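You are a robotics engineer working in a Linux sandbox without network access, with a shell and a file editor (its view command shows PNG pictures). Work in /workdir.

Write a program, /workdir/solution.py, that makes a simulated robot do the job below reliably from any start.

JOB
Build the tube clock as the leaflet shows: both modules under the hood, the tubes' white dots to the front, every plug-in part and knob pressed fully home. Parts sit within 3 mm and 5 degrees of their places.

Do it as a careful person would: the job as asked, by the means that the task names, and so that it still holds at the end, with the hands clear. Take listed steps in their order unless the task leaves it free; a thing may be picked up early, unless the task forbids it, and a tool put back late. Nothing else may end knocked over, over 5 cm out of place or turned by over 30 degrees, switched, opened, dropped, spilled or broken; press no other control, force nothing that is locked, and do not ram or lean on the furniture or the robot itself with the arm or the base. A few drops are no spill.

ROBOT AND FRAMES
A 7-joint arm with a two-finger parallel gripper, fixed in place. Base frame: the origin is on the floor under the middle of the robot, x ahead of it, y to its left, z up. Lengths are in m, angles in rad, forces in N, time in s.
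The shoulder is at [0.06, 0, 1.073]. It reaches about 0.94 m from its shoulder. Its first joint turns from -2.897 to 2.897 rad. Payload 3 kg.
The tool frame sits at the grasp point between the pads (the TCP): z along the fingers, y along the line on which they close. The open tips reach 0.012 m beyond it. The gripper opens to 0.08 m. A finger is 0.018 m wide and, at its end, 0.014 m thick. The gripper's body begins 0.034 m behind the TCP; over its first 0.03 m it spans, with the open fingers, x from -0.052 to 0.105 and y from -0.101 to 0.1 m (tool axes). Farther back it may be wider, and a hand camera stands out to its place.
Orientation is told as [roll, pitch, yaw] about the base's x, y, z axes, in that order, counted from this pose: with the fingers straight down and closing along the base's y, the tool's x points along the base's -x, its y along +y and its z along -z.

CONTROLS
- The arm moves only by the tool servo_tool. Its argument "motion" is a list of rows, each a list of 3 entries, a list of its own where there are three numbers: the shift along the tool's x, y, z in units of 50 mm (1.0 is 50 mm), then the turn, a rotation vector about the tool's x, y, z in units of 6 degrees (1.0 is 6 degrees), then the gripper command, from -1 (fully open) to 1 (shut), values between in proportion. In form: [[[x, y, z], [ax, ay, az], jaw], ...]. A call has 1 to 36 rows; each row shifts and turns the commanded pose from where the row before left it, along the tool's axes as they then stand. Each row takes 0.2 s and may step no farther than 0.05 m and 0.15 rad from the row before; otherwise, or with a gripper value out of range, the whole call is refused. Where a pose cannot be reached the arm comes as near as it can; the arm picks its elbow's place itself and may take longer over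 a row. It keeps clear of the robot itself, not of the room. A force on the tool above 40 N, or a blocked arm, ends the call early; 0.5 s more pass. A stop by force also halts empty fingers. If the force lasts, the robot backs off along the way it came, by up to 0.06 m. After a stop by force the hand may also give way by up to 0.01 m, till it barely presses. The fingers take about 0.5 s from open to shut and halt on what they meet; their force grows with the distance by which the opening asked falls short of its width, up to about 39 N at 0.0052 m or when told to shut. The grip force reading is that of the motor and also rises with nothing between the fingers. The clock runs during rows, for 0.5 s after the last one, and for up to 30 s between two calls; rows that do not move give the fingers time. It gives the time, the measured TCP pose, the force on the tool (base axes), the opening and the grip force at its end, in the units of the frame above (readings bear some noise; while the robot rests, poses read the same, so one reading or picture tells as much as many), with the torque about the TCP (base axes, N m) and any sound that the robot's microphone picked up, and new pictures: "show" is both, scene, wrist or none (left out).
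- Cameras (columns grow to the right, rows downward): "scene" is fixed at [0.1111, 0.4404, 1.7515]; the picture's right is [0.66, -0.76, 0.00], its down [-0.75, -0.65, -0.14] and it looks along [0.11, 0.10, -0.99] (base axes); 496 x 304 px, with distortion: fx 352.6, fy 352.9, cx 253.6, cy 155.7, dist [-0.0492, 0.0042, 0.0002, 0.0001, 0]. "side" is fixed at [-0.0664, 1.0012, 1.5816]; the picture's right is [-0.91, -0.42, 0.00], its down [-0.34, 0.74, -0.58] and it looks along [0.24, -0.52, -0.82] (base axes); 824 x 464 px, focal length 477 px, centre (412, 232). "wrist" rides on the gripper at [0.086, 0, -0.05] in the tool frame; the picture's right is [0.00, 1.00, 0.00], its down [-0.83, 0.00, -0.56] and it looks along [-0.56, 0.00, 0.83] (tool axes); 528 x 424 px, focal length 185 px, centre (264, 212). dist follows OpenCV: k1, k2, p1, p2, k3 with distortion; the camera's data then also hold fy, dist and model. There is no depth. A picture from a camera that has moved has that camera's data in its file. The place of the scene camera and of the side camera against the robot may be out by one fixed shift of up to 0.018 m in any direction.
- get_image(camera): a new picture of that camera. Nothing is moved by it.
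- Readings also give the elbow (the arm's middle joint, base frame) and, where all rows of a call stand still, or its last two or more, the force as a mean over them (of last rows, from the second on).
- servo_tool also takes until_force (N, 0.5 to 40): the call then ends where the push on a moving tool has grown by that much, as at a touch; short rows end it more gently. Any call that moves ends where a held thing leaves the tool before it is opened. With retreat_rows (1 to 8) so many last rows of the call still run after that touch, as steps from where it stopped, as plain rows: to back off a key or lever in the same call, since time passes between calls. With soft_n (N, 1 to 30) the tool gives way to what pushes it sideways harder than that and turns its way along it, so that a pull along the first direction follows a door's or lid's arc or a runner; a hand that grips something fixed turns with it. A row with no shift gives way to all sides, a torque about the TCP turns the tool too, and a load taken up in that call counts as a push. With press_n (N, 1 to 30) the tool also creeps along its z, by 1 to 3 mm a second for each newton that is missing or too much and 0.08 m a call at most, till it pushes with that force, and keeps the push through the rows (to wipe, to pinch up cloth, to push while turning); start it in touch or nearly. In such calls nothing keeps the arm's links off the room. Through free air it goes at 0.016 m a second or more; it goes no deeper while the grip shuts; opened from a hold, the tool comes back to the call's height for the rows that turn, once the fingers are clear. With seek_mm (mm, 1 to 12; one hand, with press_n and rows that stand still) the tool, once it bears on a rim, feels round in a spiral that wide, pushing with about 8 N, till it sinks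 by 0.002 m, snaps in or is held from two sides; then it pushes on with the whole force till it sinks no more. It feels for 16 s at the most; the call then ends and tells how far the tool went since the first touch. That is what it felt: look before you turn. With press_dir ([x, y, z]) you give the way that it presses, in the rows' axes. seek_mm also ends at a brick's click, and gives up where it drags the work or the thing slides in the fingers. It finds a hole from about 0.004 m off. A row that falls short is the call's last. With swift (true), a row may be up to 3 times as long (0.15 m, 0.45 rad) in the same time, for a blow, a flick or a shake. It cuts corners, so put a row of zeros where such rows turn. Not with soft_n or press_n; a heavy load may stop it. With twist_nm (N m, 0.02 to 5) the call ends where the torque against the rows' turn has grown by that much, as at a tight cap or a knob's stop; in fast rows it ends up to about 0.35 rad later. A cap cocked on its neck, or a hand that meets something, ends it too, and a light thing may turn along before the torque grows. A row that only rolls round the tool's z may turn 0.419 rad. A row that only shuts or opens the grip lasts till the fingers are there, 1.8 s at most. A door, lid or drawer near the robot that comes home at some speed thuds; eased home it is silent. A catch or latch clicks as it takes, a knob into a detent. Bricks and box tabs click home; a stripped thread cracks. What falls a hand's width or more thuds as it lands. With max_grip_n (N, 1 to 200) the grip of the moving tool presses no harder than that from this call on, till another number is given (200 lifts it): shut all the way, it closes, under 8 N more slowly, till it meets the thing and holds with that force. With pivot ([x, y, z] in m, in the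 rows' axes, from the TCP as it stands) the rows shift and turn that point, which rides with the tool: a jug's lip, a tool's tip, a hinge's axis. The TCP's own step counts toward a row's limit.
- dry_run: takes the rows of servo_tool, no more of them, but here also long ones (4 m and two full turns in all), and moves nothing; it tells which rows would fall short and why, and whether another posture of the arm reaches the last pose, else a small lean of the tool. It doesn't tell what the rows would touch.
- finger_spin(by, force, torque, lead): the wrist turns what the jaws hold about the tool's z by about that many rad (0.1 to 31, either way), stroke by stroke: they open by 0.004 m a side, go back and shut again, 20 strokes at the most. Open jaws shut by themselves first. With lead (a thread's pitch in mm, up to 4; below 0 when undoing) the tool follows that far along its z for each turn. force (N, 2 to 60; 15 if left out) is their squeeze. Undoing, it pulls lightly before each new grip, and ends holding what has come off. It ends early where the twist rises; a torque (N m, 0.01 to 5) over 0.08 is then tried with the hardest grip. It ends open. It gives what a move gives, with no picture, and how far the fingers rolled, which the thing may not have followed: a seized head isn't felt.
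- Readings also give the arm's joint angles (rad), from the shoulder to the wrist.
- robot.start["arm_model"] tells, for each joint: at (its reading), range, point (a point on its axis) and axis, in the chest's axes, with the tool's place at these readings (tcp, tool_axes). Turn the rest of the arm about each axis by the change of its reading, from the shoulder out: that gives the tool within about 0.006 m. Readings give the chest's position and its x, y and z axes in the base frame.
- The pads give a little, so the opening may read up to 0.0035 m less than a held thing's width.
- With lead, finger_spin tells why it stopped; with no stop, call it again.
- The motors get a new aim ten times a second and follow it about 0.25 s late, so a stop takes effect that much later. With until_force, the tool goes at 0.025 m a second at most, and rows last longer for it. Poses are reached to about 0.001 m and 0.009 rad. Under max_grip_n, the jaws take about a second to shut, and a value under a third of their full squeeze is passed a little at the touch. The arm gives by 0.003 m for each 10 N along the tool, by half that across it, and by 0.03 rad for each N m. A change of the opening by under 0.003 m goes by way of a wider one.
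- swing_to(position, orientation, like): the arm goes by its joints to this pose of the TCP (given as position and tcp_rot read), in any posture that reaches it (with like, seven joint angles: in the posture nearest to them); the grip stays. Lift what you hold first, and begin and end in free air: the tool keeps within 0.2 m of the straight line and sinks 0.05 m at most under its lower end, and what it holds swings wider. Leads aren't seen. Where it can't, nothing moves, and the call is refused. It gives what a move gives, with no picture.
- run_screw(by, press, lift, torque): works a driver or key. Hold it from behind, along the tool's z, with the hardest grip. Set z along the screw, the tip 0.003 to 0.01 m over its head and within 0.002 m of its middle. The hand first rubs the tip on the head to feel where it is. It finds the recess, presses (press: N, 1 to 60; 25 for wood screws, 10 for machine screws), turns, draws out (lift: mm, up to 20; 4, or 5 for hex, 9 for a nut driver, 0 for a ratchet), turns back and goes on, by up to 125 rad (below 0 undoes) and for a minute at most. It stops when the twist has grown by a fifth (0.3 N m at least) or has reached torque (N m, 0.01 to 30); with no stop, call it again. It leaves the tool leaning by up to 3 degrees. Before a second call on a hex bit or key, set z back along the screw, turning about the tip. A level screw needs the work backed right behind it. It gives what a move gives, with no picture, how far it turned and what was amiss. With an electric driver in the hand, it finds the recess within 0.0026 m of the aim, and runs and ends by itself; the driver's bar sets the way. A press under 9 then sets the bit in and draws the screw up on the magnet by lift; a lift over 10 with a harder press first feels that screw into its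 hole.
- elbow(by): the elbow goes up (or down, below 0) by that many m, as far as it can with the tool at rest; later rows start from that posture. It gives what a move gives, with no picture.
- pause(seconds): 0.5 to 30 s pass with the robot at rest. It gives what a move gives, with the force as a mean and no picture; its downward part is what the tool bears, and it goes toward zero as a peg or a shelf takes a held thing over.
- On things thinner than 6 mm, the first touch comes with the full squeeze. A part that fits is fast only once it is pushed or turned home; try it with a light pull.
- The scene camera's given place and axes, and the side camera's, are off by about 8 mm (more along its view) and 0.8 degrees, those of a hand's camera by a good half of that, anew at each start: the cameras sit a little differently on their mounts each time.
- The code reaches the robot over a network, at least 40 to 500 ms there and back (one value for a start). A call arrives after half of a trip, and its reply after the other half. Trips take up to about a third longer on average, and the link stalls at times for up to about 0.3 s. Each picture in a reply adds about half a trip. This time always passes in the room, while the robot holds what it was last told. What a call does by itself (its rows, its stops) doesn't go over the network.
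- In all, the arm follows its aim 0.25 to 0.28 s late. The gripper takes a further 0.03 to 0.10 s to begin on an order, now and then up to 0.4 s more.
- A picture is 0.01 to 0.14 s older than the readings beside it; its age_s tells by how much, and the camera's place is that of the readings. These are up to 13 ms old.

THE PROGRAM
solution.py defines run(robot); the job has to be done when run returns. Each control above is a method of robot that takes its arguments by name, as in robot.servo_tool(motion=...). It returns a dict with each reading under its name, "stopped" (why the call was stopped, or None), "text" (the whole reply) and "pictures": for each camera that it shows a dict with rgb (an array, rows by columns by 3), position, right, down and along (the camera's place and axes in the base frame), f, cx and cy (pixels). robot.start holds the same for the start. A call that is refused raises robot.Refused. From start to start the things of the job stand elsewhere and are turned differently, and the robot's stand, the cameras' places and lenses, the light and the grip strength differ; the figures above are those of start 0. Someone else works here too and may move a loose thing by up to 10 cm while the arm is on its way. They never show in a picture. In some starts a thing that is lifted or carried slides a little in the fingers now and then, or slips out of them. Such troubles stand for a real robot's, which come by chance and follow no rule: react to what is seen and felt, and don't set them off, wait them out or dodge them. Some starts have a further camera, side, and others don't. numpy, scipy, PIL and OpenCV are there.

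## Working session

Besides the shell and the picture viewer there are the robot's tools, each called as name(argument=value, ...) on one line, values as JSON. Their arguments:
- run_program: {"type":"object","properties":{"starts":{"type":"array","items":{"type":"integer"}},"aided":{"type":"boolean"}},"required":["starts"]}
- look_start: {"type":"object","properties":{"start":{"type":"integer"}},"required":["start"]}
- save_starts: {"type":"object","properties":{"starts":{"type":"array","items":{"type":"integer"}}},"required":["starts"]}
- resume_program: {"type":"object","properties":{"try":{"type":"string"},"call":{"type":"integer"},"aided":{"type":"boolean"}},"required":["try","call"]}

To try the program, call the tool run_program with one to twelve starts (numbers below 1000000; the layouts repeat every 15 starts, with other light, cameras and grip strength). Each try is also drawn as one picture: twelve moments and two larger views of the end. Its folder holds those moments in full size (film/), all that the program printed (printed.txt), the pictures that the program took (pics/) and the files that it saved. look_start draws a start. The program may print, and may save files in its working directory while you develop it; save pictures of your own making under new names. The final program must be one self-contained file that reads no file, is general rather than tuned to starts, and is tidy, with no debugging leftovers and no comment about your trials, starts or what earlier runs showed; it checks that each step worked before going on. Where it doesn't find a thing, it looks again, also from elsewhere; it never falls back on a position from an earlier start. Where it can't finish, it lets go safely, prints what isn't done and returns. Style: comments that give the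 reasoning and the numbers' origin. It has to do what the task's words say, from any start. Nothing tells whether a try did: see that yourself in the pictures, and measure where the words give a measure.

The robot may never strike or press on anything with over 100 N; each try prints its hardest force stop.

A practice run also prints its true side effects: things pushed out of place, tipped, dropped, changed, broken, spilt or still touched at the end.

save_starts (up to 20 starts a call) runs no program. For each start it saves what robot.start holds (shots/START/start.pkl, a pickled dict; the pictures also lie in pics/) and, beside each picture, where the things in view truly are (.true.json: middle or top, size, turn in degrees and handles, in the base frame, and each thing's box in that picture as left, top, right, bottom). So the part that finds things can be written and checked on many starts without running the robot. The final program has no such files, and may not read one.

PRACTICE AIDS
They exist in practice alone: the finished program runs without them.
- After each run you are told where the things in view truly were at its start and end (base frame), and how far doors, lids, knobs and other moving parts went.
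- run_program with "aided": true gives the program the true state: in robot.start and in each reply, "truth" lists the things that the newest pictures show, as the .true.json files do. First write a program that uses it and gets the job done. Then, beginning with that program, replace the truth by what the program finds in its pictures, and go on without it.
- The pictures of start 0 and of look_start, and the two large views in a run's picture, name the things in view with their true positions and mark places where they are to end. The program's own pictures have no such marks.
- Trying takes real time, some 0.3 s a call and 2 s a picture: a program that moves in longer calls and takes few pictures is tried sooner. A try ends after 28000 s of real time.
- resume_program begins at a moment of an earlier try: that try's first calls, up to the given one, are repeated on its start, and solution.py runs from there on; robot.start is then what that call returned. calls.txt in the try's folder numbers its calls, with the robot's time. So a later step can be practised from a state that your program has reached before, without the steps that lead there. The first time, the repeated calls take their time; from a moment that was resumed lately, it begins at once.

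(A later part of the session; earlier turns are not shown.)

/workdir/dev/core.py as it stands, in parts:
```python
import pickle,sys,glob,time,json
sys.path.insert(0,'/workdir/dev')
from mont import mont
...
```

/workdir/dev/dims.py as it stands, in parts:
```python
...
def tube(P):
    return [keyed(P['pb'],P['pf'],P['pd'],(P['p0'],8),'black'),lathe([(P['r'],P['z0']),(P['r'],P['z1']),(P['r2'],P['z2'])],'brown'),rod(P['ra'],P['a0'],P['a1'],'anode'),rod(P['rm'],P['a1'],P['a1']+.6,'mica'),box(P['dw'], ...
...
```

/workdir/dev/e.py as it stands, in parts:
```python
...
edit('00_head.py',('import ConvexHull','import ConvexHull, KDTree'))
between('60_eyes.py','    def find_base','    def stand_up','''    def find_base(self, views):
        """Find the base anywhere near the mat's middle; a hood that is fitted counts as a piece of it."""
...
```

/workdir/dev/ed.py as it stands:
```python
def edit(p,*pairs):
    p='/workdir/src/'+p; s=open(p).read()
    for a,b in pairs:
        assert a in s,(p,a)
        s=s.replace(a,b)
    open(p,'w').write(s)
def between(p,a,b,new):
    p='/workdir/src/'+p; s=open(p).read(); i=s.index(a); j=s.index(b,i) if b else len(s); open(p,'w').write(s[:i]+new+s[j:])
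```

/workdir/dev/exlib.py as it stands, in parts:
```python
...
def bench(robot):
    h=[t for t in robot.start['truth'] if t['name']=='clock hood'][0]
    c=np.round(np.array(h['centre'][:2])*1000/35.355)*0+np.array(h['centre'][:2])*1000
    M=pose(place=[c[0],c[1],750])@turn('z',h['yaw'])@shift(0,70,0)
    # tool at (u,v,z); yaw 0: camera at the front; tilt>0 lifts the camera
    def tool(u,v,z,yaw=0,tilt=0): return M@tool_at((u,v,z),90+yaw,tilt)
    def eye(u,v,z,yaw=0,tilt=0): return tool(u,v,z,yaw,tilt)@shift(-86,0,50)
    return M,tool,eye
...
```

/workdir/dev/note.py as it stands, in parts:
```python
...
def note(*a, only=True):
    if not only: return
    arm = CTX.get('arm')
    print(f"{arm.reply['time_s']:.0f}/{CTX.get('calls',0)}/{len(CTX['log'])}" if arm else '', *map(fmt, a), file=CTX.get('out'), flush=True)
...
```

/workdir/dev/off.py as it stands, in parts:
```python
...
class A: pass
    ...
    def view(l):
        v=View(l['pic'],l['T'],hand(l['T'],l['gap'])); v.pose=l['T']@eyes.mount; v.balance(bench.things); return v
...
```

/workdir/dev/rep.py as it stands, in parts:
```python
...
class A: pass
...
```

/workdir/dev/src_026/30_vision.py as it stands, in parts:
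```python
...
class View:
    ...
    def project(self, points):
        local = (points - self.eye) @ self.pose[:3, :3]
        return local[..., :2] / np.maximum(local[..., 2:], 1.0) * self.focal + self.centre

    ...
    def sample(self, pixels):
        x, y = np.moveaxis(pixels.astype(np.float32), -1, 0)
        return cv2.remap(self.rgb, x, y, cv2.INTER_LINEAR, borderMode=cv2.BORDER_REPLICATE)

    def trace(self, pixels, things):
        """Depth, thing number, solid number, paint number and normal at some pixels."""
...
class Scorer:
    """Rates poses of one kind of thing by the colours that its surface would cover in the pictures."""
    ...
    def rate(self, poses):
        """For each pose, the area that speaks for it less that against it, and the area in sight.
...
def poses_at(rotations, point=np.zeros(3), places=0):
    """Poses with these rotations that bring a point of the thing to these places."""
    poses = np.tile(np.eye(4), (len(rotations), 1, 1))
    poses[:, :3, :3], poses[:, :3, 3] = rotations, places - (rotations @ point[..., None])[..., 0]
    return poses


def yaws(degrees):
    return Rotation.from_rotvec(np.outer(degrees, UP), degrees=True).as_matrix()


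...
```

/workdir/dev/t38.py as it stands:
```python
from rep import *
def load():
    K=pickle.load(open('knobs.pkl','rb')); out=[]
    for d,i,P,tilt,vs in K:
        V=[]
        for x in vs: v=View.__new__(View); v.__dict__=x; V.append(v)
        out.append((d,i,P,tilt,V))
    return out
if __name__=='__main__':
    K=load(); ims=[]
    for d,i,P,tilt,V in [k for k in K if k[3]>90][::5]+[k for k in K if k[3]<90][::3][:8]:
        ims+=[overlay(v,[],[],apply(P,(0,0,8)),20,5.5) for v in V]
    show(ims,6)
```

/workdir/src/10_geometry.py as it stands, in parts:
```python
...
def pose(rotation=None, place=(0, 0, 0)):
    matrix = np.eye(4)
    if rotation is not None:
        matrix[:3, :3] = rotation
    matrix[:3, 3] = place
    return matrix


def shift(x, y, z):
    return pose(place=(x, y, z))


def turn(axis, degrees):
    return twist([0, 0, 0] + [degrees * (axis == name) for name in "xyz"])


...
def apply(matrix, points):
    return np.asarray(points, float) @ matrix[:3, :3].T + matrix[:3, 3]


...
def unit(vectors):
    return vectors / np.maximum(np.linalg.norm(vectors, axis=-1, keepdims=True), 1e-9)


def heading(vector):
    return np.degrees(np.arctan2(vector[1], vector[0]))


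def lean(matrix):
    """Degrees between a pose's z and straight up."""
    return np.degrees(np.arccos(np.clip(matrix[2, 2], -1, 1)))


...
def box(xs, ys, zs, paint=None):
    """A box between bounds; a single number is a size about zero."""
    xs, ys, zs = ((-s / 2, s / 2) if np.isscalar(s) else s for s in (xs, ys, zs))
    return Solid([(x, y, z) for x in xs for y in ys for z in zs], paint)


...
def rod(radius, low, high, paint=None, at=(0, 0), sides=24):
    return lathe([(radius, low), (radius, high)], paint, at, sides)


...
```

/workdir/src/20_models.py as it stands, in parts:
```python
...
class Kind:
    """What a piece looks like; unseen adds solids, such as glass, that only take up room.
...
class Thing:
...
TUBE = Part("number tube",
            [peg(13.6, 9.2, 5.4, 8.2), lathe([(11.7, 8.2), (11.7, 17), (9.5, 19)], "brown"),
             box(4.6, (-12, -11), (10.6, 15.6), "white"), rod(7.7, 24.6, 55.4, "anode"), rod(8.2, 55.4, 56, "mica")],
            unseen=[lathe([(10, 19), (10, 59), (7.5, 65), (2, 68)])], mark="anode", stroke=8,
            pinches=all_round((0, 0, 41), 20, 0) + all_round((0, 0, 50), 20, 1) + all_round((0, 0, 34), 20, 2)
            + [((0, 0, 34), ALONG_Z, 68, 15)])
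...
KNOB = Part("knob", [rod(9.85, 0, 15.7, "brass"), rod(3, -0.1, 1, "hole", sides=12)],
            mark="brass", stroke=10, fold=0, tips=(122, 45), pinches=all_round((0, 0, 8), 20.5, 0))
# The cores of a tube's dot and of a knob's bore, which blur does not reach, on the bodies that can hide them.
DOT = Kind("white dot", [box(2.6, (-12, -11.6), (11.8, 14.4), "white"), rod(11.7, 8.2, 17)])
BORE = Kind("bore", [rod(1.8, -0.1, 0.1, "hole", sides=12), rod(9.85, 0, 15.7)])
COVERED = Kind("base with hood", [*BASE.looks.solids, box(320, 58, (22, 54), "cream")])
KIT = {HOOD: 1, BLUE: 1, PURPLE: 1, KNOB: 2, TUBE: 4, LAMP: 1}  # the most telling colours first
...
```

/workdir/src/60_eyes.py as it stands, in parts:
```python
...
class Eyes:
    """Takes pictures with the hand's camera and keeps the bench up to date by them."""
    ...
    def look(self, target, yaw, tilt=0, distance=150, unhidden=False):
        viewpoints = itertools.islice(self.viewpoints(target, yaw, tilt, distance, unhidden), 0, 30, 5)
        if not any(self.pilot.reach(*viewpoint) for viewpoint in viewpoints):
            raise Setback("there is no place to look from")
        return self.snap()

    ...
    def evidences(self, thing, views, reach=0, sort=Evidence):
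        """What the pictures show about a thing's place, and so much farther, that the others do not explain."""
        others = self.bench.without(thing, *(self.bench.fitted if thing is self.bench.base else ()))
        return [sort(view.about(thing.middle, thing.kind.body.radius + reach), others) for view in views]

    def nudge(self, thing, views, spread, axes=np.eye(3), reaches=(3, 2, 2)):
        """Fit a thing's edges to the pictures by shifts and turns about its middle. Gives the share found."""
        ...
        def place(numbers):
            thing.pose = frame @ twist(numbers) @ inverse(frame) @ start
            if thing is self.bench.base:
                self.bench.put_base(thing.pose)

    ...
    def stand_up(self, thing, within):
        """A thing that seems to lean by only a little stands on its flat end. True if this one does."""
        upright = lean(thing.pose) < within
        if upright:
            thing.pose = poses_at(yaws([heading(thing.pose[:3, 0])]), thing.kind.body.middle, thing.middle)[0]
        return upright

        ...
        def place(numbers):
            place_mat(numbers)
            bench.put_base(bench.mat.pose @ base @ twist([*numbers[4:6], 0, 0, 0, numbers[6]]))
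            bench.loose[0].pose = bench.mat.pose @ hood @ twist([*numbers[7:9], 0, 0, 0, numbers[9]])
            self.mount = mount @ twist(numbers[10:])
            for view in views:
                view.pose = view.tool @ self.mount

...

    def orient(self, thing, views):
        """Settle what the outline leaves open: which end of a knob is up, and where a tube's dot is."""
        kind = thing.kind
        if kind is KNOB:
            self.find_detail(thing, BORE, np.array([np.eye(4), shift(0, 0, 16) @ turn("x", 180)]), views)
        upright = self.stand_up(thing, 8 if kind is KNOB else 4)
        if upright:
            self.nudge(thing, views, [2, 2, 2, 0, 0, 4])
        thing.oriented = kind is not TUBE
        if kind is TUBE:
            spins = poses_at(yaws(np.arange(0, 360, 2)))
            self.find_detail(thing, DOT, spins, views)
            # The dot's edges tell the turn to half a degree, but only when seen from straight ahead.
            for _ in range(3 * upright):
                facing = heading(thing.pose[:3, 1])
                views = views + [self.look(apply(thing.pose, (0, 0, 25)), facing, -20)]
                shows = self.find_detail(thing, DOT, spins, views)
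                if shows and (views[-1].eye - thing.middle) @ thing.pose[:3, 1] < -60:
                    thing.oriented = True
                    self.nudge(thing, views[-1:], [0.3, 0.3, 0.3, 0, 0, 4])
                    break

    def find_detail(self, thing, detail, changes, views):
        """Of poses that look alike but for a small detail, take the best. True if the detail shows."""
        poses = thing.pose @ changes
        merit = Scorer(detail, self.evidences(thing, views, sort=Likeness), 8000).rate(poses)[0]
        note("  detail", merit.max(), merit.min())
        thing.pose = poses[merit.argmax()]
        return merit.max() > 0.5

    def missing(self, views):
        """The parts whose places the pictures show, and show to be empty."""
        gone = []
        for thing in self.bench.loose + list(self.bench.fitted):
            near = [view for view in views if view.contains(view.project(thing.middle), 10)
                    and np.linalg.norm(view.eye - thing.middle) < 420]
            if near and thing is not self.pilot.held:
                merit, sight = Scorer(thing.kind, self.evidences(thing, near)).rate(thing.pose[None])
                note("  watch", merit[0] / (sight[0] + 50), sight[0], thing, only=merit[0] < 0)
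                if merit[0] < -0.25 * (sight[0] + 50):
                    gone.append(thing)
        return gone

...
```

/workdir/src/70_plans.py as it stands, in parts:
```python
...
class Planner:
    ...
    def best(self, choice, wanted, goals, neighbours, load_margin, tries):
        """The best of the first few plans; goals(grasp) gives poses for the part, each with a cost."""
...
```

View /workdir/pics/a.png

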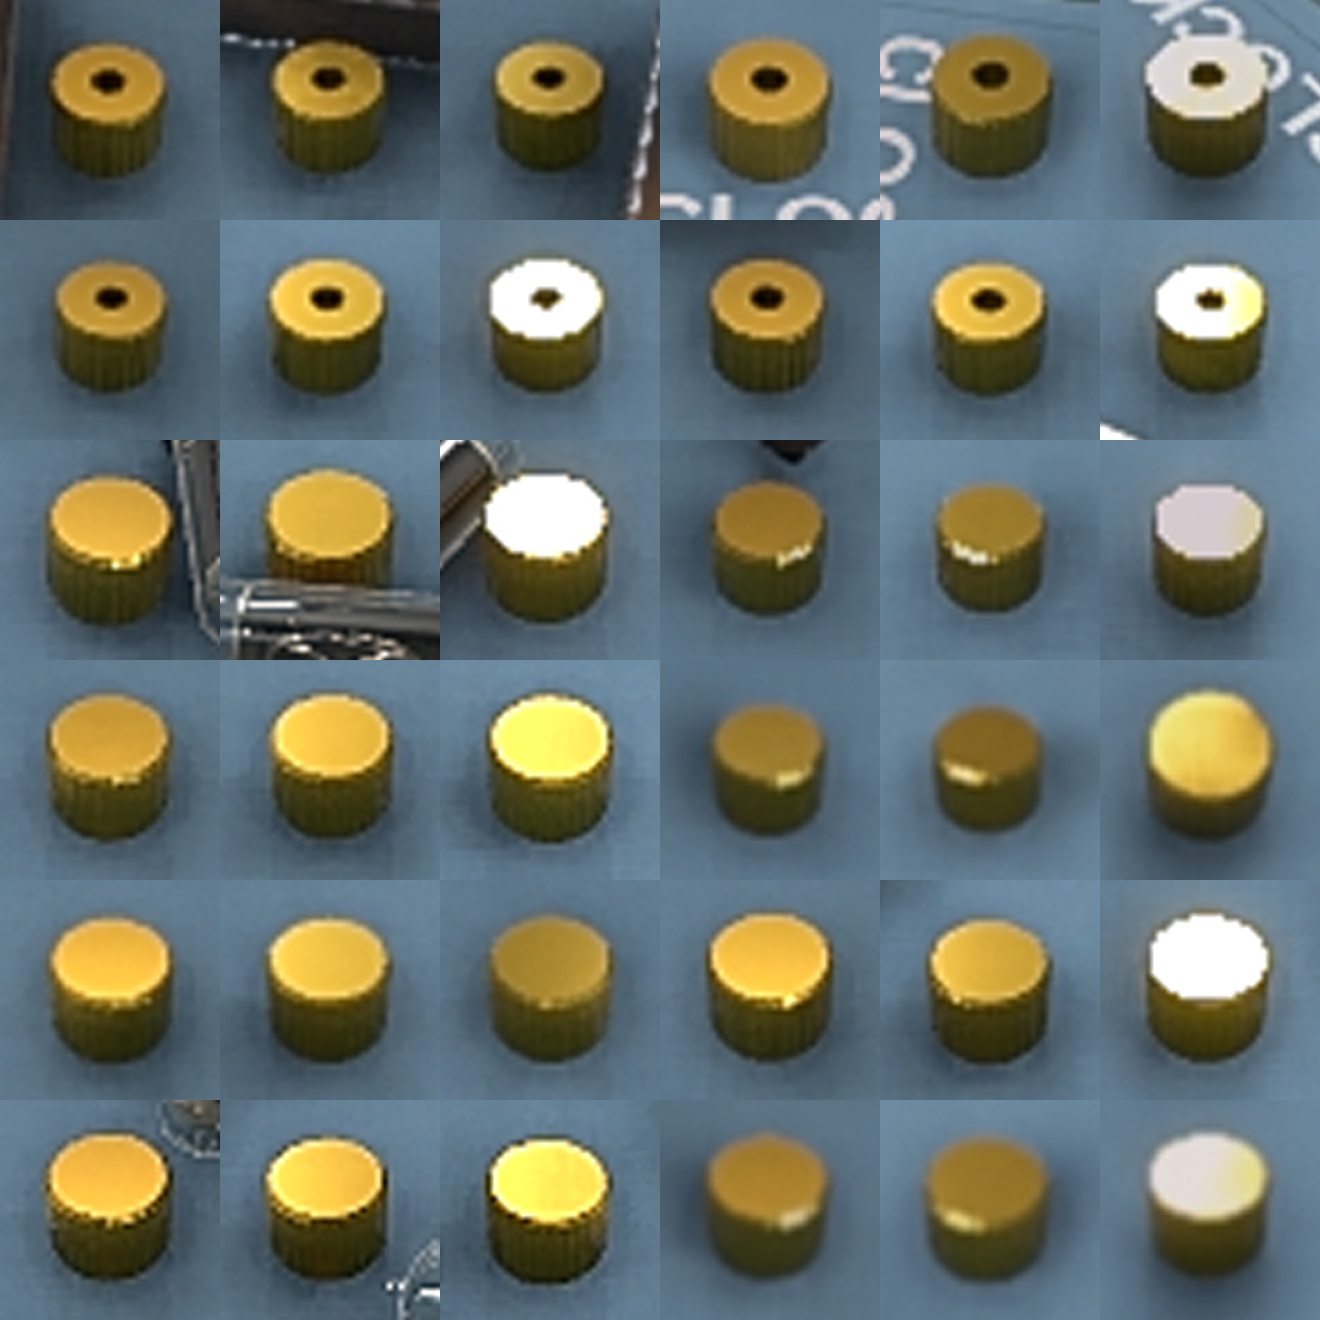

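```bash
cd /workdir/dev; grep -h -B1 "fine <knob" ../runs/02[3-6]*/notes.txt | grep -B1 -E "\) t(9|8|1[0-9][0-9])[0-9]* y-?[0-9]+>" | cut -c1-120 | head -30; cat > /tmp/e6.py <<'EOF'
import sys; sys.path.insert(0,'/workdir/dev')
from ed import *
between('20_models.py',"# The cores of a tube's dot","COVERED =",'''# The core of a tube's dot, which blur does not reach, on the foot that can hide it.
DOT = Kind("white dot", [box(2.6, (-12, -11.6), (11.8, 14.4), "white"), rod(11.7, 8.2, 17)])
''')
between('60_eyes.py',"    def orient(self","    def missing(",'''    def orient(self, thing, views):
        """Settle what the outline leaves open: which end of a knob is up, and where a tube's dot is."""
        kind = thing.kind
        if kind is KNOB:
            ends = [thing.pose, thing.pose @ shift(0, 0, 15.7) @ turn("x", 180)]
            note("  bore", [[self.bore_shows(thing, end, view) for view in views] for end in ends])
            thing.pose = max(ends, key=lambda end: sum(self.bore_shows(thing, end, view) for view in views))
        upright = self.stand_up(thing, 8 if kind is KNOB else 4)
        if upright:
            self.nudge(thing, views, [2, 2, 2, 0, 0, 4])
        thing.oriented = kind is not TUBE
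        if kind is TUBE:
            self.find_dot(thing, views)
            # The dot's edges tell the turn to half a degree, but only when seen from straight ahead.
            for _ in range(3 * upright):
                facing = heading(thing.pose[:3, 1])
                views = views + [self.look(apply(thing.pose, (0, 0, 25)), facing, -20)]
                if self.find_dot(thing, views) and (views[-1].eye - thing.middle) @ thing.pose[:3, 1] < -60:
                    thing.oriented = True
                    self.nudge(thing, views[-1:], [0.3, 0.3, 0.3, 0, 0, 4])
                    break

    def bore_shows(self, knob, place, view):
        """Above 0 if a picture shows a knob's bore where this pose puts it, below 0 if it shows a plain end."""
        ring = [(6 * np.cos(a), 6 * np.sin(a), 0) for a in np.radians(range(0, 360, 45))]
        pixels, things = view.project(apply(place, [(0, 0, 0)] + ring)), self.bench.things
        facing = unit(place[:3, 3] - view.eye) @ place[:3, 2]
        if facing < 0.25 or (view.trace(pixels, things)[1] != things.index(knob)).any():
            return 0
        # Sheen gives the face any brightness, but evenly; the bore is always much darker than the ring about it.
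        light = np.log(view.sample(pixels[None])[0].sum(axis=1) + 10)
        return facing * (np.median(light[1:]) - light[0] - 0.2)

    def find_dot(self, tube, views):
        """Turn a tube to where its dot fits the pictures best. True if the dot shows."""
        poses = tube.pose @ poses_at(yaws(np.arange(0, 360, 2)))
        merit = Scorer(DOT, self.evidences(tube, views, sort=Likeness), 8000).rate(poses)[0]
        note("  detail", merit.max(), merit.min())
        tube.pose = poses[merit.argmax()]
        return merit.max() > 0.5

''')
EOF
python3 /tmp/e6.py; cat > t39.py <<'EOF'
from t38 import *
for d,i,P,tilt,V in load():
    e=Eyes.__new__(Eyes); e.bench=A(); t=Thing(KNOB,P); e.bench.things=[t]
    print(d[-3:],tilt,'%.0f'%lean(P),*[np.array([e.bore_shows(t,E,v) for v in V]) for E in (P@shift(0,0,15.7)@turn('x',180),)],end=' | ')
EOF
python3 t39.py
```

```text
794/319/74   detail -4.24 -5.37 4.24
794/319/74   fine <knob (-275.3 -16.6 10.1) t90.6 y-132.6 err(-0.38 -0.09 -0.39) t90 y-130> True
--
2812/885/212   detail 0.00 -16.85 0.00
2812/885/212   fine <knob (-186.2 42.1 1.9) t12.5 y114.1 err(0.8 0.4 -1.8) t90 y-70> True
--
2959/919/223   detail 0.00 -16.64 0.00
2959/919/223   fine <knob (-187 43.9 1.6) t16.0 y123.7 err(0.7 0.4 -2.2) t90 y-70> True
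--
3065/945/227   detail -3.89 -4.87 3.89
3065/945/227   fine <knob (-329.8 -110.1 10.7) t90.7 y-90.7 err(-0.9 0.2 -0.8) t90 y-90> True
150 0 0 [-0.14 -0.14 -0.14] | 150 0 0 [-0.13 -0.14 -0.2 ] | 151 0 0 [-0.14 -0.14 -0.14] | 151 0 0 [-0.14 -0.13 -0.14] | 151 180 0 [1.35 1.1  1.49] | 151 180 0 [1.24 0.89 1.1 ] | 151 180 0 [1.23 0.92 1.02] | 151 180 0 [1.19 0.95 1.11] | 151 180 0 [1.28 0.86 1.05] | 151 180 0 [1.22 0.86 1.1 ] | 151 180 0 [1.28 1.01 1.13] | 151 180 0 [1.2  0.93 1.09] | 151 180 0 [1.22 1.03 1.11] | 151 180 0 [1.19 0.94 1.08] | 151 180 0 [1.5  1.46 1.14] | 151 180 0 [1.3  0.86 1.1 ] | 151 180 0 [0.93 0.72 0.62] | 151 180 0 [1.18 0.92 1.1 ] | 151 180 0 [1.2  0.92 1.14] | 151 180 0 [1.31 1.18 1.31] | 151 180 0 [1.22 0.88 1.04] | 151 180 0 [1.12 0.9  1.02] | 153 0 0 [-0.14 -0.14 -0.13] | 153 0 0 [-0.13 -0.13 -0.13] | 154 0 0 [-0.14 -0.14 -0.13] | 154 0 0 [-0.14 -0.13 -0.04] | 155 0 0 [-0.14 -0.14 -0.18] | 155 0 0 [-0.13 -0.14 -0.22] | 156 0 0 [-0.13 -0.14 -0.14] | 156 0 0 [-0.13 -0.12 -0.16] | 157 0 0 [-0.14 -0.15 -0.15] | 157 0 0 [-0.14 -0.14 -0.12] | 158 0 0 [-0.14 -0.14 -0.14] | 158 0 0 [-0.14 -0.15 -0.14] | 159 0 0 [-0.13 -0.14 -0.14] | 159 0 0 [-0.15 -0.14 -0.14] | 160 0 0 [-0.15 -0.15 -0.13] | 160 0 0 [-0.14 -0.15 -0.16] | 160 0 0 [-0.15 -0.14 -0.14] | 162 0 0 [-0.14 -0.14 -0.14] | 162 0 0 [-0.14 -0.13 -0.18] | 162 0 0 [-0.14 -0.14 -0.14] | 163 0 0 [-0.14 -0.14 -0.13] | 163 0 0 [-0.13 -0.13 -0.14] | 
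```

```bash
cd /workdir && ls && wc -l src/*.py && cat build.sh tidy.sh && cat dev/ex8.py | head -80
```

```text
__pycache__
build.sh
dev
pics
runs
shots
solution.py
src
start0
summ.py
tidy.sh
    24 src/00_head.py
   190 src/10_geometry.py
   199 src/20_models.py
   359 src/30_vision.py
   182 src/40_arm.py
   210 src/50_bench.py
   343 src/60_eyes.py
   292 src/70_plans.py
   226 src/80_hands.py
   161 src/90_job.py
  2186 total
#!/bin/bash
# ./build.sh [extra dev files]  -> solution.py
cd /workdir; cat src/*.py "$@" > solution.py; python3 -m py_compile solution.py && wc -l solution.py
#!/bin/bash
# the final build: src without the note(...) lines
cd /workdir; cat src/*.py | grep -vE '^\s*note\(' > solution.py; python3 -m py_compile solution.py && wc -l solution.py
grep -nE 'note\(|CTX' solution.py; awk 'length>120{print "long: "FNR}' solution.py; python3 -m pyflakes solution.py 2>/dev/null

def run(robot):
    CTX['out'] = open('notes.txt', 'w')
    Eyes.spot = lambda self, views: None
    job = Job(robot); job.get_bearings(); arm, b, pilot = job.arm, job.bench, job.pilot
    H = b.loose[0].pose; arm.grip(0)
    print('hood top', H[2, 3] + 32)
    hu = heading(H[:3, 0])
    tests = [(180, 0, 0, 0, -120)] + [(180, t, r, 0, -182) for t, r in ((-14, 0), (-20, 0), (-30, 0), (-42, 0), (-55, 0), (-30, 12), (-30, -12))]
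    tests += [(180, t, 0, -52, 182) for t in (45, 60, 70)]
    tests += [(90, 0, r, 0, 188) for r in (-12, -20, -60)]
    for yaw, tilt, roll, v, u in tests:
        R = turn('z', hu + yaw) @ turn('x', roll) @ turn('y', tilt) @ DOWN
        tool = moved(R, apply(H, (u, v, 32)))
        start = raised(tool, H[2, 3] + 32 + 4 - lowest(tool, 0))
        over = raised(start, 62)
        j = arm.kinematics.posture(over)
        if j is None or not pilot.reach(over, j):
            print('no way', yaw, tilt, roll); continue
        ok = arm.move([start], step=10, until_force=5)
        tips = min(apply(p.pose, FINGER.body.points)[:, 2].min() for p in hand(start, 0)[1:])
        arm.settle(start)
        free = arm.move([raised(start, -min(40, tips - H[2, 3] - 1))], step=1.2, until_force=2)
        up = arm.pose[2, :3]
        print(yaw, tilt, roll, v, ok, 'touched' if not free else 'FREE', 'down', (-up).round(4).tolist(), 'support', round(arm.pose[2, 3] - H[2, 3] - 32, 2), arm.force.round(1), arm.reply['torque'])
        arm.move([over], step=10)
```

```bash
cd /workdir && cat src/90_job.py
```

```text
# ---------------------------------------------------------------------------
# The job
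# ---------------------------------------------------------------------------


class Job:
    def __init__(self, robot):
        self.robot, self.arm = robot, Arm(robot)
        self.bench = self.pilot = self.eyes = self.hands = None
        self.views = [View(picture) for picture in robot.start["pictures"].values()]
        self.surveys = 0

    def get_bearings(self):
        """Find the mat in the pictures so far, and by it all the large things."""
        arm = self.arm
        mat, quality = find_mat(self.views, arm.kinematics.points[0])
        note("mat", quality)
        if quality < 0.28:
            self.look_round()
            raise Setback("the mat is not in sight")
        bench = Bench(mat)
        eyes = Eyes(Pilot(arm, bench), self.robot.start)
        views = eyes.sweep(20 * self.surveys)
        self.surveys += 1
        self.views = views[:4]
        eyes.calibrate(views)
        self.bench, self.pilot, self.eyes, self.hands = bench, eyes.pilot, eyes, Hands(eyes)
        eyes.spot(views)

    def look_round(self):
        """More pictures while nothing is known: from a little higher up, with the hand turned."""
        arm = self.arm
        tool = tool_at((*arm.pose[:2, 3], max(arm.pose[2, 3], 1150)), heading(arm.pose[:3, 1]) - 90 + 70)
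        for goal in (raised(arm.pose, tool[2, 3] - arm.pose[2, 3]), tool):
            joints = arm.kinematics.posture(goal)
            if joints is not None:
                arm.swing(goal, joints)
        arm.move([], rest=1, show="both")
        self.views = self.views[-3:] + [View(picture) for picture in arm.reply["pictures"].values()]

    def take_stock(self):
        """After a setback: see afresh where everything is, from other sides than before."""
        arm, bench, eyes, pilot = self.arm, self.bench, self.eyes, self.pilot
        arm.move([], rest=3)
        arm.unload()
        if pilot.held and arm.gap < 2:
            bench.forget(pilot.held)
            pilot.held = None
        pilot.rise()
        if not pilot.held:
            arm.grip(80)
        self.surveys += 1
        views = eyes.sweep((0, 25, -25)[self.surveys % 3])
        base = bench.base.pose
        # Once a part is plugged in through it, the hood cannot leave the base.
        pinned = any(thing.kind in (LAMP, TUBE) for thing in bench.fitted)
        for thing in bench.things:
            if thing is not pilot.held and (thing.doubted or (thing.kind is HOOD and not pinned)):
                bench.forget(thing)
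        eyes.find_large_things(views)
        for thing in eyes.missing(views):
            bench.forget(thing)
        eyes.spot(views)
        # Unless the base's move explains the setback, a fresh grasp is the best cure.
        if pilot.held and apart(base, bench.base.pose)[0] < 3:
            self.put_right(pilot.held)

    def open_steps(self):
        return self.bench.open_steps() if self.bench else STEPS

    def put_right(self, thing, waiting=None):
        """Set a part down so that it is easier to take. False if it cannot be moved."""
        plan, into_holder = Planner(self.pilot, thing, waiting=waiting).put_right()
        note("put right", thing, plan, into_holder)
        if plan:
            (self.hands.plug if into_holder else self.hands.set_down)(plan)
        return plan is not None

    def clear_way(self, plan):
        """Move a loose part that is in the way of a plan. False if there is none that can be moved."""
        return bool(plan) and not self.pilot.held and any(self.put_right(*blocker) for blocker in plan.blockers)

    def advance(self, kind, seats):
        """Fit one part of this kind, or move something so that it can be fitted."""
        bench, held, shoulder = self.bench, self.pilot.held, self.arm.kinematics.points[0]
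        if held and held.kind is not kind and self.put_right(held):
            return None
        # Far parts need a tilted hand, for which there is most room while the base is empty.
        parts = sorted((thing for thing in bench.loose if thing.kind is kind and held in (None, thing)),
                       key=lambda thing: -np.linalg.norm(thing.middle - shoulder))
        places = [bench.base.pose @ seat for seat in seats]
        for thing in parts:
            plan = Planner(self.pilot, thing).plug_into(places)
            note("plug", thing, plan)
            if plan:
                return self.hands.plug(plan, seats[np.argmin([apart(place, plan.goal)[0] for place in places])])
        for thing in parts:
            unhindered = Planner(self.pilot, thing, bench.loose)
            plan = unhindered.plug_into(places)
            # It is better to move one small neighbour than to take this part twice.
            easy = plan and len(plan.blockers) == 1 and plan.blockers[0][0].kind not in (LAMP, HOOD)
            if ((easy and self.clear_way(plan)) or self.put_right(thing) or self.clear_way(plan)
                    or self.clear_way(unhindered.put_right()[0])):
                return None
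        for thing in parts:
            thing.doubted = True
        raise Impasse(f"there is no way to take a {kind.name}" if parts else f"a {kind.name} is not in sight")

    def review(self):
        """A last look at the clock from the front, which also takes the hand well clear of it."""
        base, eyes = self.bench.base, self.eyes
        views = [eyes.look(apply(base.pose, (x, 0, 70)), heading(base.pose[:3, 1]), -10, 230) for x in (-70, 70)]
        if eyes.missing(views) or not all(eyes.confirm(base, view) for view in views):
            raise Setback("the clock does not look as it should")

    def work(self):
        """Go through the steps; give up on one that 24 moves have not finished. True if all is done."""
        in_doubt, moves, most_fitted = False, 0, 0
        while moves < 24:
            try:
                moves += 1
                if not self.bench:
                    self.get_bearings()
                elif in_doubt:
                    self.take_stock()
                in_doubt = False
                if not self.open_steps():
                    self.review()
                    return True
                self.advance(*self.open_steps()[0])
            except (Setback, self.robot.Refused) as setback:
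                print(f"Setback: {setback}.")
                in_doubt = not isinstance(setback, Slip)
                if isinstance(setback, Impasse):
                    moves += 2  # only a fresh look can help, and eight of those are enough
            if self.bench and len(self.bench.fitted) > most_fitted:
                moves, most_fitted, self.pilot.tried = 0, len(self.bench.fitted), []
        return False

    def give_up(self):
        """Put down what is in the hand, take the hand clear and tell what is left."""
        pilot = self.pilot
        if pilot:
            with contextlib.suppress(Setback):
                if pilot.held:
                    pilot.rise()
                    self.put_right(pilot.held)
            if pilot.held:
                self.hands.abandon()
            pilot.rise()
        left = [f"{len(seats)} x {kind.name}" for kind, seats in self.open_steps()]
        print(f"Not done: {', '.join(left) or 'the last check'}.")


def run(robot):
    job = Job(robot)
    if job.work():
        print("The clock is built.")
    else:
        job.give_up()
```

```bash
cd /workdir && cat src/60_eyes.py
```

```text
# ---------------------------------------------------------------------------
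# Looking
# ---------------------------------------------------------------------------

# Pictures that cover the bench twice: the point looked at (mat's frame), the heading (0 is towards
# the back) and the tool's tilt. The unlike headings and tilts also fix the camera's place on the hand.
SURVEY = [((0, -20), 0, -20), ((-260, 0), 0, 0), ((-270, 20), 110, -10), ((-40, 30), 90, 25),
          ((0, 50), 180, 0), ((260, 20), 130, 15), ((270, 0), -20, 0)]
FLAT = np.array([1, 1, 0, 0, 0, 1])  # the freedom of a thing that slides on the mat


class Eyes:
    """Takes pictures with the hand's camera and keeps the bench up to date by them."""

    def __init__(self, pilot, start):
        self.pilot, self.arm, self.bench = pilot, pilot.arm, pilot.bench
        self.mount = inverse(tool_pose(start)) @ camera_pose(start["pictures"]["wrist"])

    def snap(self):
        arm, pilot = self.arm, self.pilot
        arm.move([], rest=1, show="wrist")
        if pilot.held:
            pilot.held.pose = arm.pose @ inverse(pilot.grasp.pose)
        view = View(arm.reply["pictures"]["wrist"], arm.pose, hand(arm.pose, arm.gap))
        view.pose = arm.pose @ self.mount
        view.balance(self.bench.things)
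        return view

    def hidden(self, target, eyes):
        """For each place of the camera, the share of the 30 mm about a point that known things hide."""
        hits = [np.any([np.isfinite(thing.kind.body.cast(apply(inverse(thing.pose), point),
                                                         unit(eyes - point) @ thing.pose[:3, :3])[0])
                        for thing in self.bench.things if thing.kind not in (TABLE, MAT, LEAFLET)], axis=0)
                for point in target + 15 * np.array([(0, 0, 0), ALONG_X, -ALONG_X, ALONG_Y, -ALONG_Y])]
        return np.mean(hits, axis=0)

    def viewpoints(self, target, yaw, tilt, distance, unhidden):
        """Free poses, with their joint angles, from which the camera faces a point; those most as asked first."""
        obstacles, tools, costs = self.pilot.airspace(), [], []
        changes = itertools.product(range(-160, 181, 20), (0, -15, -30, 15, 30), (1, 1.15, 1.3, 1.6))
        for swerve, slant, stretch in changes:
            tool = tool_at((0, 0, 0), yaw + swerve, tilt + slant)
            tools.append(moved(tool, target - apply(tool @ self.mount, UP * distance * stretch)))
            costs.append(abs(swerve) + 1.5 * abs(slant) + 120 * stretch)
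        if unhidden:
            costs += 120 * self.hidden(target, (np.array(tools) @ self.mount)[:, :3, 3])
        for tool in np.array(tools)[np.argsort(costs, kind="stable")]:
            if obstacles.gap(self.pilot.movers(tool)) > 13:
                joints = self.pilot.kinematics.posture(tool)
                if joints is not None and self.pilot.gap_at(joints, obstacles) > 12:
                    yield tool, joints

    def look(self, target, yaw, tilt=0, distance=150, unhidden=False):
        viewpoints = itertools.islice(self.viewpoints(target, yaw, tilt, distance, unhidden), 0, 30, 5)
        if not any(self.pilot.reach(*viewpoint) for viewpoint in viewpoints):
            raise Setback("there is no place to look from")
        return self.snap()

    def sweep(self, swerve=0):
        """The survey's pictures; a swerve takes them from other sides."""
        mat = self.bench.mat.pose
        return [self.look(apply(mat, (*point, 0)), heading(mat[:3, 1]) + yaw + swerve, tilt, 310)
                for point, yaw, tilt in SURVEY]

    def evidences(self, thing, views, reach=0, sort=Evidence):
        """What the pictures show about a thing's place, and so much farther, that the others do not explain."""
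        others = self.bench.without(thing, *(self.bench.fitted if thing is self.bench.base else ()))
        return [sort(view.about(thing.middle, thing.kind.body.radius + reach), others) for view in views]

    def nudge(self, thing, views, spread, axes=np.eye(3), reaches=(3, 2, 2)):
        """Fit a thing's edges to the pictures by shifts and turns about its middle. Gives the share found."""
        start, frame = thing.pose, pose(axes, thing.middle)
        subjects = [thing] + (list(self.bench.fitted) if thing is self.bench.base else [])

        def place(numbers):
            thing.pose = frame @ twist(numbers) @ inverse(frame) @ start
            if thing is self.bench.base:
                self.bench.put_base(thing.pose)

        numbers, share = adjust(views, subjects, self.bench.things, place, np.maximum(spread, 1e-3), reaches)
        place(numbers)
        return share

    def slide(self, kind, evidences, xs, ys, yaw, height=0):
        """The best pose for a large thing that lies flat, within bounds in the mat's frame, and its quality."""
        scorer, count = Scorer(kind, evidences, 400), 1500
        places = np.c_[RANDOM.uniform(*xs, count), RANDOM.uniform(*ys, count), np.full(count, height)]
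        guesses = self.bench.mat.pose @ poses_at(yaws(RANDOM.uniform(-yaw, yaw, count)), places=places)
        best = scorer.climb(guesses, FLAT * [15, 15, 0, 0, 0, 6], rounds=10, keep=16, budget=128)
        return best, scorer.quality(best)

    def find_base(self, views):
        """Find the base anywhere near the mat's middle; a hood that is fitted counts as a piece of it."""
        bench = self.bench
        hoods = [thing for thing in bench.loose if thing.kind is HOOD]
        kind = COVERED if any(thing.kind is HOOD for thing in bench.fitted) else BASE
        evidences = [Evidence(view, [bench.table, bench.mat, bench.holders, bench.leaflet, *hoods]) for view in views]
        place, quality = self.slide(kind, evidences, (-150, 150), (-100, 170), 40)
        stayed = Scorer(kind, evidences, 400).quality(bench.base.pose)
        note("base", quality, stayed, untwist(inverse(bench.base.pose) @ place))
        if quality < 0.1 and stayed < 0.1:
            raise Setback("the base is not in sight")
        # Colours place it to a few mm only, so the known place is kept if it does about as well.
        if stayed < quality - 0.05:
            bench.put_base(place)

    def find_hood(self, views):
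        """Find the hood on the mat, on the base or, however it leans, on other things."""
        bench = self.bench
        evidences = [Evidence(view, bench.things) for view in views]
        scorer, lift_out = Scorer(HOOD, evidences, 400), functools.partial(bench.lift_out, HOOD)
        # Its ends look alike; a turn of under 90 degrees keeps the side in front that was there.
        flat = [self.slide(HOOD, evidences, (-330, 330), (-200, 200), 85, height)[0] for height in (0, 0, 35)]
        guesses = np.repeat(flat + [raised(bench.base.pose, 22)], 5, axis=0)
        hood = Thing(HOOD, scorer.climb(guesses, [6, 6, 6, 8, 3, 2], keep=20, budget=200, mend=lift_out))
        note("hood", scorer.quality(hood.pose), hood)
        if scorer.quality(hood.pose) < 0.3:
            raise Setback("the hood is not in sight")
        bench.loose.append(hood)
        self.nudge(hood, views, [5, 5, 5, 10, 2, 2], reaches=(5, 5, 3, 2))
        note("hood", CTX["share"], hood)
        return hood

    def find_large_things(self, views):
        """See afresh where the hood and the base are."""
        bench = self.bench
        # The hood comes first, as it may hide much of the base.
        hood = self.find_hood(views) if bench.lacking(HOOD) else None
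        self.find_base(views)
        self.nudge(bench.base, views, FLAT * [5, 5, 0, 0, 0, 2], reaches=(5, 3, 2, 2))
        note("base", CTX["share"], bench.base)
        if hood:
            bench.add(hood)

    def stand_up(self, thing, within):
        """A thing that seems to lean by only a little stands on its flat end. True if this one does."""
        upright = lean(thing.pose) < within
        if upright:
            thing.pose = poses_at(yaws([heading(thing.pose[:3, 0])]), thing.kind.body.middle, thing.middle)[0]
        return upright

    def calibrate(self, views):
        """Find the mat, base and hood closely, and with them the camera's true place on the hand."""
        bench = self.bench
        mat, mount = bench.mat.pose, self.mount

        def place_mat(numbers):
            bench.put_mat(mat @ twist([*numbers[:3], 0, 0, numbers[3]]))

        place_mat(adjust(views, [bench.mat], [bench.table, bench.mat], place_mat, [40, 40, 30, 3], (28, 16, 8, 5))[0])
        for view in views:
            view.balance([bench.table, bench.mat])
        evidences = [Evidence(view, [bench.table, bench.mat, bench.holders]) for view in views]
        leaflet, quality = self.slide(LEAFLET, evidences, (-300, 300), (245, 450), 30, -10)
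        if quality > 0.2:
            bench.leaflet.pose = leaflet
        self.find_base(views)
        hood, quality = self.slide(HOOD, evidences, (-150, 150), (-150, 120), 60)
        if quality < 0.2:
            raise Setback("the hood is not in sight")
        bench.loose = [Thing(HOOD, hood)]
        mat = bench.mat.pose
        base, hood = inverse(mat) @ bench.base.pose, inverse(mat) @ hood

        def place(numbers):
            place_mat(numbers)
            bench.put_base(bench.mat.pose @ base @ twist([*numbers[4:6], 0, 0, 0, numbers[6]]))
            bench.loose[0].pose = bench.mat.pose @ hood @ twist([*numbers[7:9], 0, 0, 0, numbers[9]])
            self.mount = mount @ twist(numbers[10:])
            for view in views:
                view.pose = view.tool @ self.mount

        numbers, share = adjust(views, [bench.mat, bench.holders, bench.base, bench.loose[0]], bench.things, place,
                                [5, 5, 8, 1] + [5, 5, 2] * 2 + [5] * 3 + [1] * 3, (8, 5, 3, 2, 2))
        place(numbers)
        note("calibrated", share, untwist(inverse(mount) @ self.mount))
        if share < 0.5:
            raise Setback("the pictures do not agree")
        bench.leaflet.pose = bench.mat.pose @ inverse(mat) @ bench.leaflet.pose
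        self.nudge(bench.leaflet, views, FLAT * [8, 8, 0, 0, 0, 3], reaches=(8, 5, 3))
        note("leaflet", bench.leaflet)

    def spot(self, views):
        """Find the parts that the bench lacks among what the pictures show and nothing known explains."""
        bench = self.bench
        evidences = [Evidence(view, bench.things) for view in views]
        # A grid over the table as far as a part could have been moved or have rolled.
        points = apply(bench.mat.pose, np.mgrid[-500:501:4, -240:290:4, -2:80:7].reshape(3, -1).T)
        points = points[LEAFLET.body.distance(apply(inverse(bench.leaflet.pose), points)) > 10]
        located = [evidence.locate((evidence.projection @ np.c_[points, np.ones(len(points))].T).astype(np.float32))
                   for evidence in evidences]
        witnesses = sum(seen.astype(np.float32) for _, seen in located)
        for kind in KIT:
            tried, misses = np.zeros(len(points), bool), 0
            while bench.lacking(kind) and misses < 3 and kind is not HOOD:
                votes = sum(cv2.blur(evidence.favour(kind.mark), (3, 3)).ravel()[index] * seen
                            for evidence, (index, seen) in zip(evidences, located)) / (witnesses + 1)
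                mark = points[np.where(tried, -1, votes).argmax()]
                tried |= np.linalg.norm(points - mark, axis=1) < 25
                note("seed", kind.name, apply(inverse(bench.mat.pose), mark), votes.max())
                # From afar the tubes and the lamp are the same dark colour.
                thing = self.inspect(mark, [kind] + [LAMP] * (kind is TUBE and bench.lacking(LAMP)))
                if thing:
                    for evidence in evidences:
                        evidence.explain(thing)
                else:
                    misses += 1

    def inspect(self, point, kinds):
        """Look closely at a point from three sides. A part of these kinds that is there joins the bench."""
        bench = self.bench
        views = [self.look(point, heading(bench.mat.pose[:3, 1]) + side, -10, unhidden=True) for side in (0, 100, -130)]
        evidences = [Evidence(view.about(point, 70), bench.things) for view in views]
        for kind in kinds:
            thing = self.recognise(kind, point, evidences)
            if thing:
                bench.loose.append(thing)
                share = self.nudge(thing, views, [2, 2, 2, 6, 6, 6])
                note("found", share, thing)
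                if share > 0.45:
                    self.orient(thing, views)
                    bench.add(thing)
                    note("  fine", thing, thing.oriented)
                    return thing
                bench.forget(thing)
        return None

    def recognise(self, kind, point, evidences):
        """The part that best explains the pictures with any of its solids at a point, or None."""
        scorer, count = Scorer(kind, evidences), 6000
        search = functools.partial(scorer.climb, spread=[3, 3, 3, 14, 14, 20], rounds=18,
                                   mend=functools.partial(self.bench.lift_out, kind))
        anchors = RANDOM.choice([solid.middle for solid in kind.looks.solids], count)
        best = search(poses_at(resting(kind, count), anchors, point + RANDOM.normal(0, 6, (count, 3))))
        if kind is LAMP:
            # All that shows well of a lamp is its foot; once that is found, the glass is swung about it.
            foot = (0, 0, 13)
            best = search(np.concatenate([[best], poses_at(resting(kind, count), np.array(foot), apply(best, foot))]))
        note("quality", scorer.quality(best))
        return Thing(kind, best) if scorer.quality(best) > 0.2 else None

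    def orient(self, thing, views):
        """Settle what the outline leaves open: which end of a knob is up, and where a tube's dot is."""
        kind = thing.kind
        if kind is KNOB:
            ends = [thing.pose, thing.pose @ shift(0, 0, 15.7) @ turn("x", 180)]
            note("  bore", [[self.bore_shows(thing, end, view) for view in views] for end in ends])
            thing.pose = max(ends, key=lambda end: sum(self.bore_shows(thing, end, view) for view in views))
        upright = self.stand_up(thing, 8 if kind is KNOB else 4)
        if upright:
            self.nudge(thing, views, [2, 2, 2, 0, 0, 4])
        thing.oriented = kind is not TUBE
        if kind is TUBE:
            self.find_dot(thing, views)
            # The dot's edges tell the turn to half a degree, but only when seen from straight ahead.
            for _ in range(3 * upright):
                facing = heading(thing.pose[:3, 1])
                views = views + [self.look(apply(thing.pose, (0, 0, 25)), facing, -20)]
                if self.find_dot(thing, views) and (views[-1].eye - thing.middle) @ thing.pose[:3, 1] < -60:
                    thing.oriented = True
                    self.nudge(thing, views[-1:], [0.3, 0.3, 0.3, 0, 0, 4])
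                    break

    def bore_shows(self, knob, place, view):
        """Above 0 if a picture shows a knob's bore where this pose puts it, below 0 if it shows a plain end."""
        ring = [(6 * np.cos(a), 6 * np.sin(a), 0) for a in np.radians(range(0, 360, 45))]
        pixels, things = view.project(apply(place, [(0, 0, 0)] + ring)), self.bench.things
        facing = unit(place[:3, 3] - view.eye) @ place[:3, 2]
        if facing < 0.25 or (view.trace(pixels, things)[1] != things.index(knob)).any():
            return 0
        # Sheen gives the face any brightness, but evenly; the bore is always much darker than the ring about it.
        light = np.log(view.sample(pixels[None])[0].sum(axis=1) + 10)
        return facing * (np.median(light[1:]) - light[0] - 0.2)

    def find_dot(self, tube, views):
        """Turn a tube to where its dot fits the pictures best. True if the dot shows."""
        poses = tube.pose @ poses_at(yaws(np.arange(0, 360, 2)))
        merit = Scorer(DOT, self.evidences(tube, views, sort=Likeness), 8000).rate(poses)[0]
        note("  detail", merit.max(), merit.min())
        tube.pose = poses[merit.argmax()]
        return merit.max() > 0.5

    def missing(self, views):
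        """The parts whose places the pictures show, and show to be empty."""
        gone = []
        for thing in self.bench.loose + list(self.bench.fitted):
            near = [view for view in views if view.contains(view.project(thing.middle), 10)
                    and np.linalg.norm(view.eye - thing.middle) < 420]
            if near and thing is not self.pilot.held:
                merit, sight = Scorer(thing.kind, self.evidences(thing, near)).rate(thing.pose[None])
                note("  watch", merit[0] / (sight[0] + 50), sight[0], thing, only=merit[0] < 0)
                if merit[0] < -0.25 * (sight[0] + 50):
                    gone.append(thing)
        return gone

    def confirm(self, thing, view):
        """Whether a picture shows a thing within 3 mm of its believed place, which it then corrects."""
        before = thing.pose
        share = self.nudge(thing, [view], FLAT * [2, 2, 0, 0, 0, 1])
        note("confirm", thing.kind.name, share, untwist(inverse(before) @ thing.pose))
        # Sheen on a module's board can hide most of its edges; its colours then have to vouch for it.
        shows = share > 0.4 or (thing.kind in HOLDER_OF
                                and Scorer(thing.kind, self.evidences(thing, [view])).quality(thing.pose) > 0.2)
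        return shows and apart(before, thing.pose)[0] < 3

    def check_grasp(self, view):
        """Correct the grasp by a picture of the part in the hand. Gives how far it has slid and swung, or None.

        One picture tells distance poorly, but the pads leave only two freedoms: to slide down
        between them and to swing about the line on which they close.
        """
        pilot, thing, expected = self.pilot, self.pilot.held, self.pilot.held.pose
        across = view.tool[:3, 1]
        ahead = unit(np.cross(across, -UP))
        frame = pose(np.c_[ahead, across, np.cross(ahead, across)], apply(expected, pilot.grasp.contact.mean(axis=0)))

        def slipped(numbers):
            return frame @ turn("y", numbers[4]) @ twist(numbers * (np.arange(6) != 4)) @ inverse(frame) @ expected

        def refined(start):
            def place(numbers):
                thing.pose = slipped(start + numbers)

            spread = [0.5 if thing.kind is HOOD else 0.05, 0.2, 1.5, 0.3, 2, 0.3]
            numbers, share = adjust([view], [thing], self.bench.things, place, spread, (3, 2, 2))
            return share, start + numbers

        share, slip = refined(np.zeros(6))
        if share < 0.65:
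            # Edges lead to the truth from 2 mm away; a wide swing is found by the colours first.
            slips = np.array([(0, 0, slide, 0, swing, 0) for slide in range(-2, 32) for swing in range(-120, 121, 4)])
            scorer = Scorer(thing.kind, self.evidences(thing, [view], 45))
            starts = [slips[scorer.rate(np.array([slipped(slip) for slip in slips]))[0].argmax()]]
            starts += [np.array([0, 0, slide, 0, 0, 0]) for slide in (-3, *range(3, 22, 3))]
            share, slip = max([(share + 0.1, slip)] + [refined(start) for start in starts], key=lambda fit: fit[0])
        note("in hand", share, slip)
        if share < 0.42:
            return None
        # A slip of under 2 mm and 5 degrees is as likely the picture's error as real, so half of it is taken.
        thing.pose = slipped(slip / 2 if abs(slip[2]) < 2 and abs(slip[4]) < 5 else slip)
        pilot.grasp = Grasp(thing.kind, inverse(thing.pose) @ view.tool, pilot.grasp.width)
        return abs(slip[2]), abs(slip[4])
```

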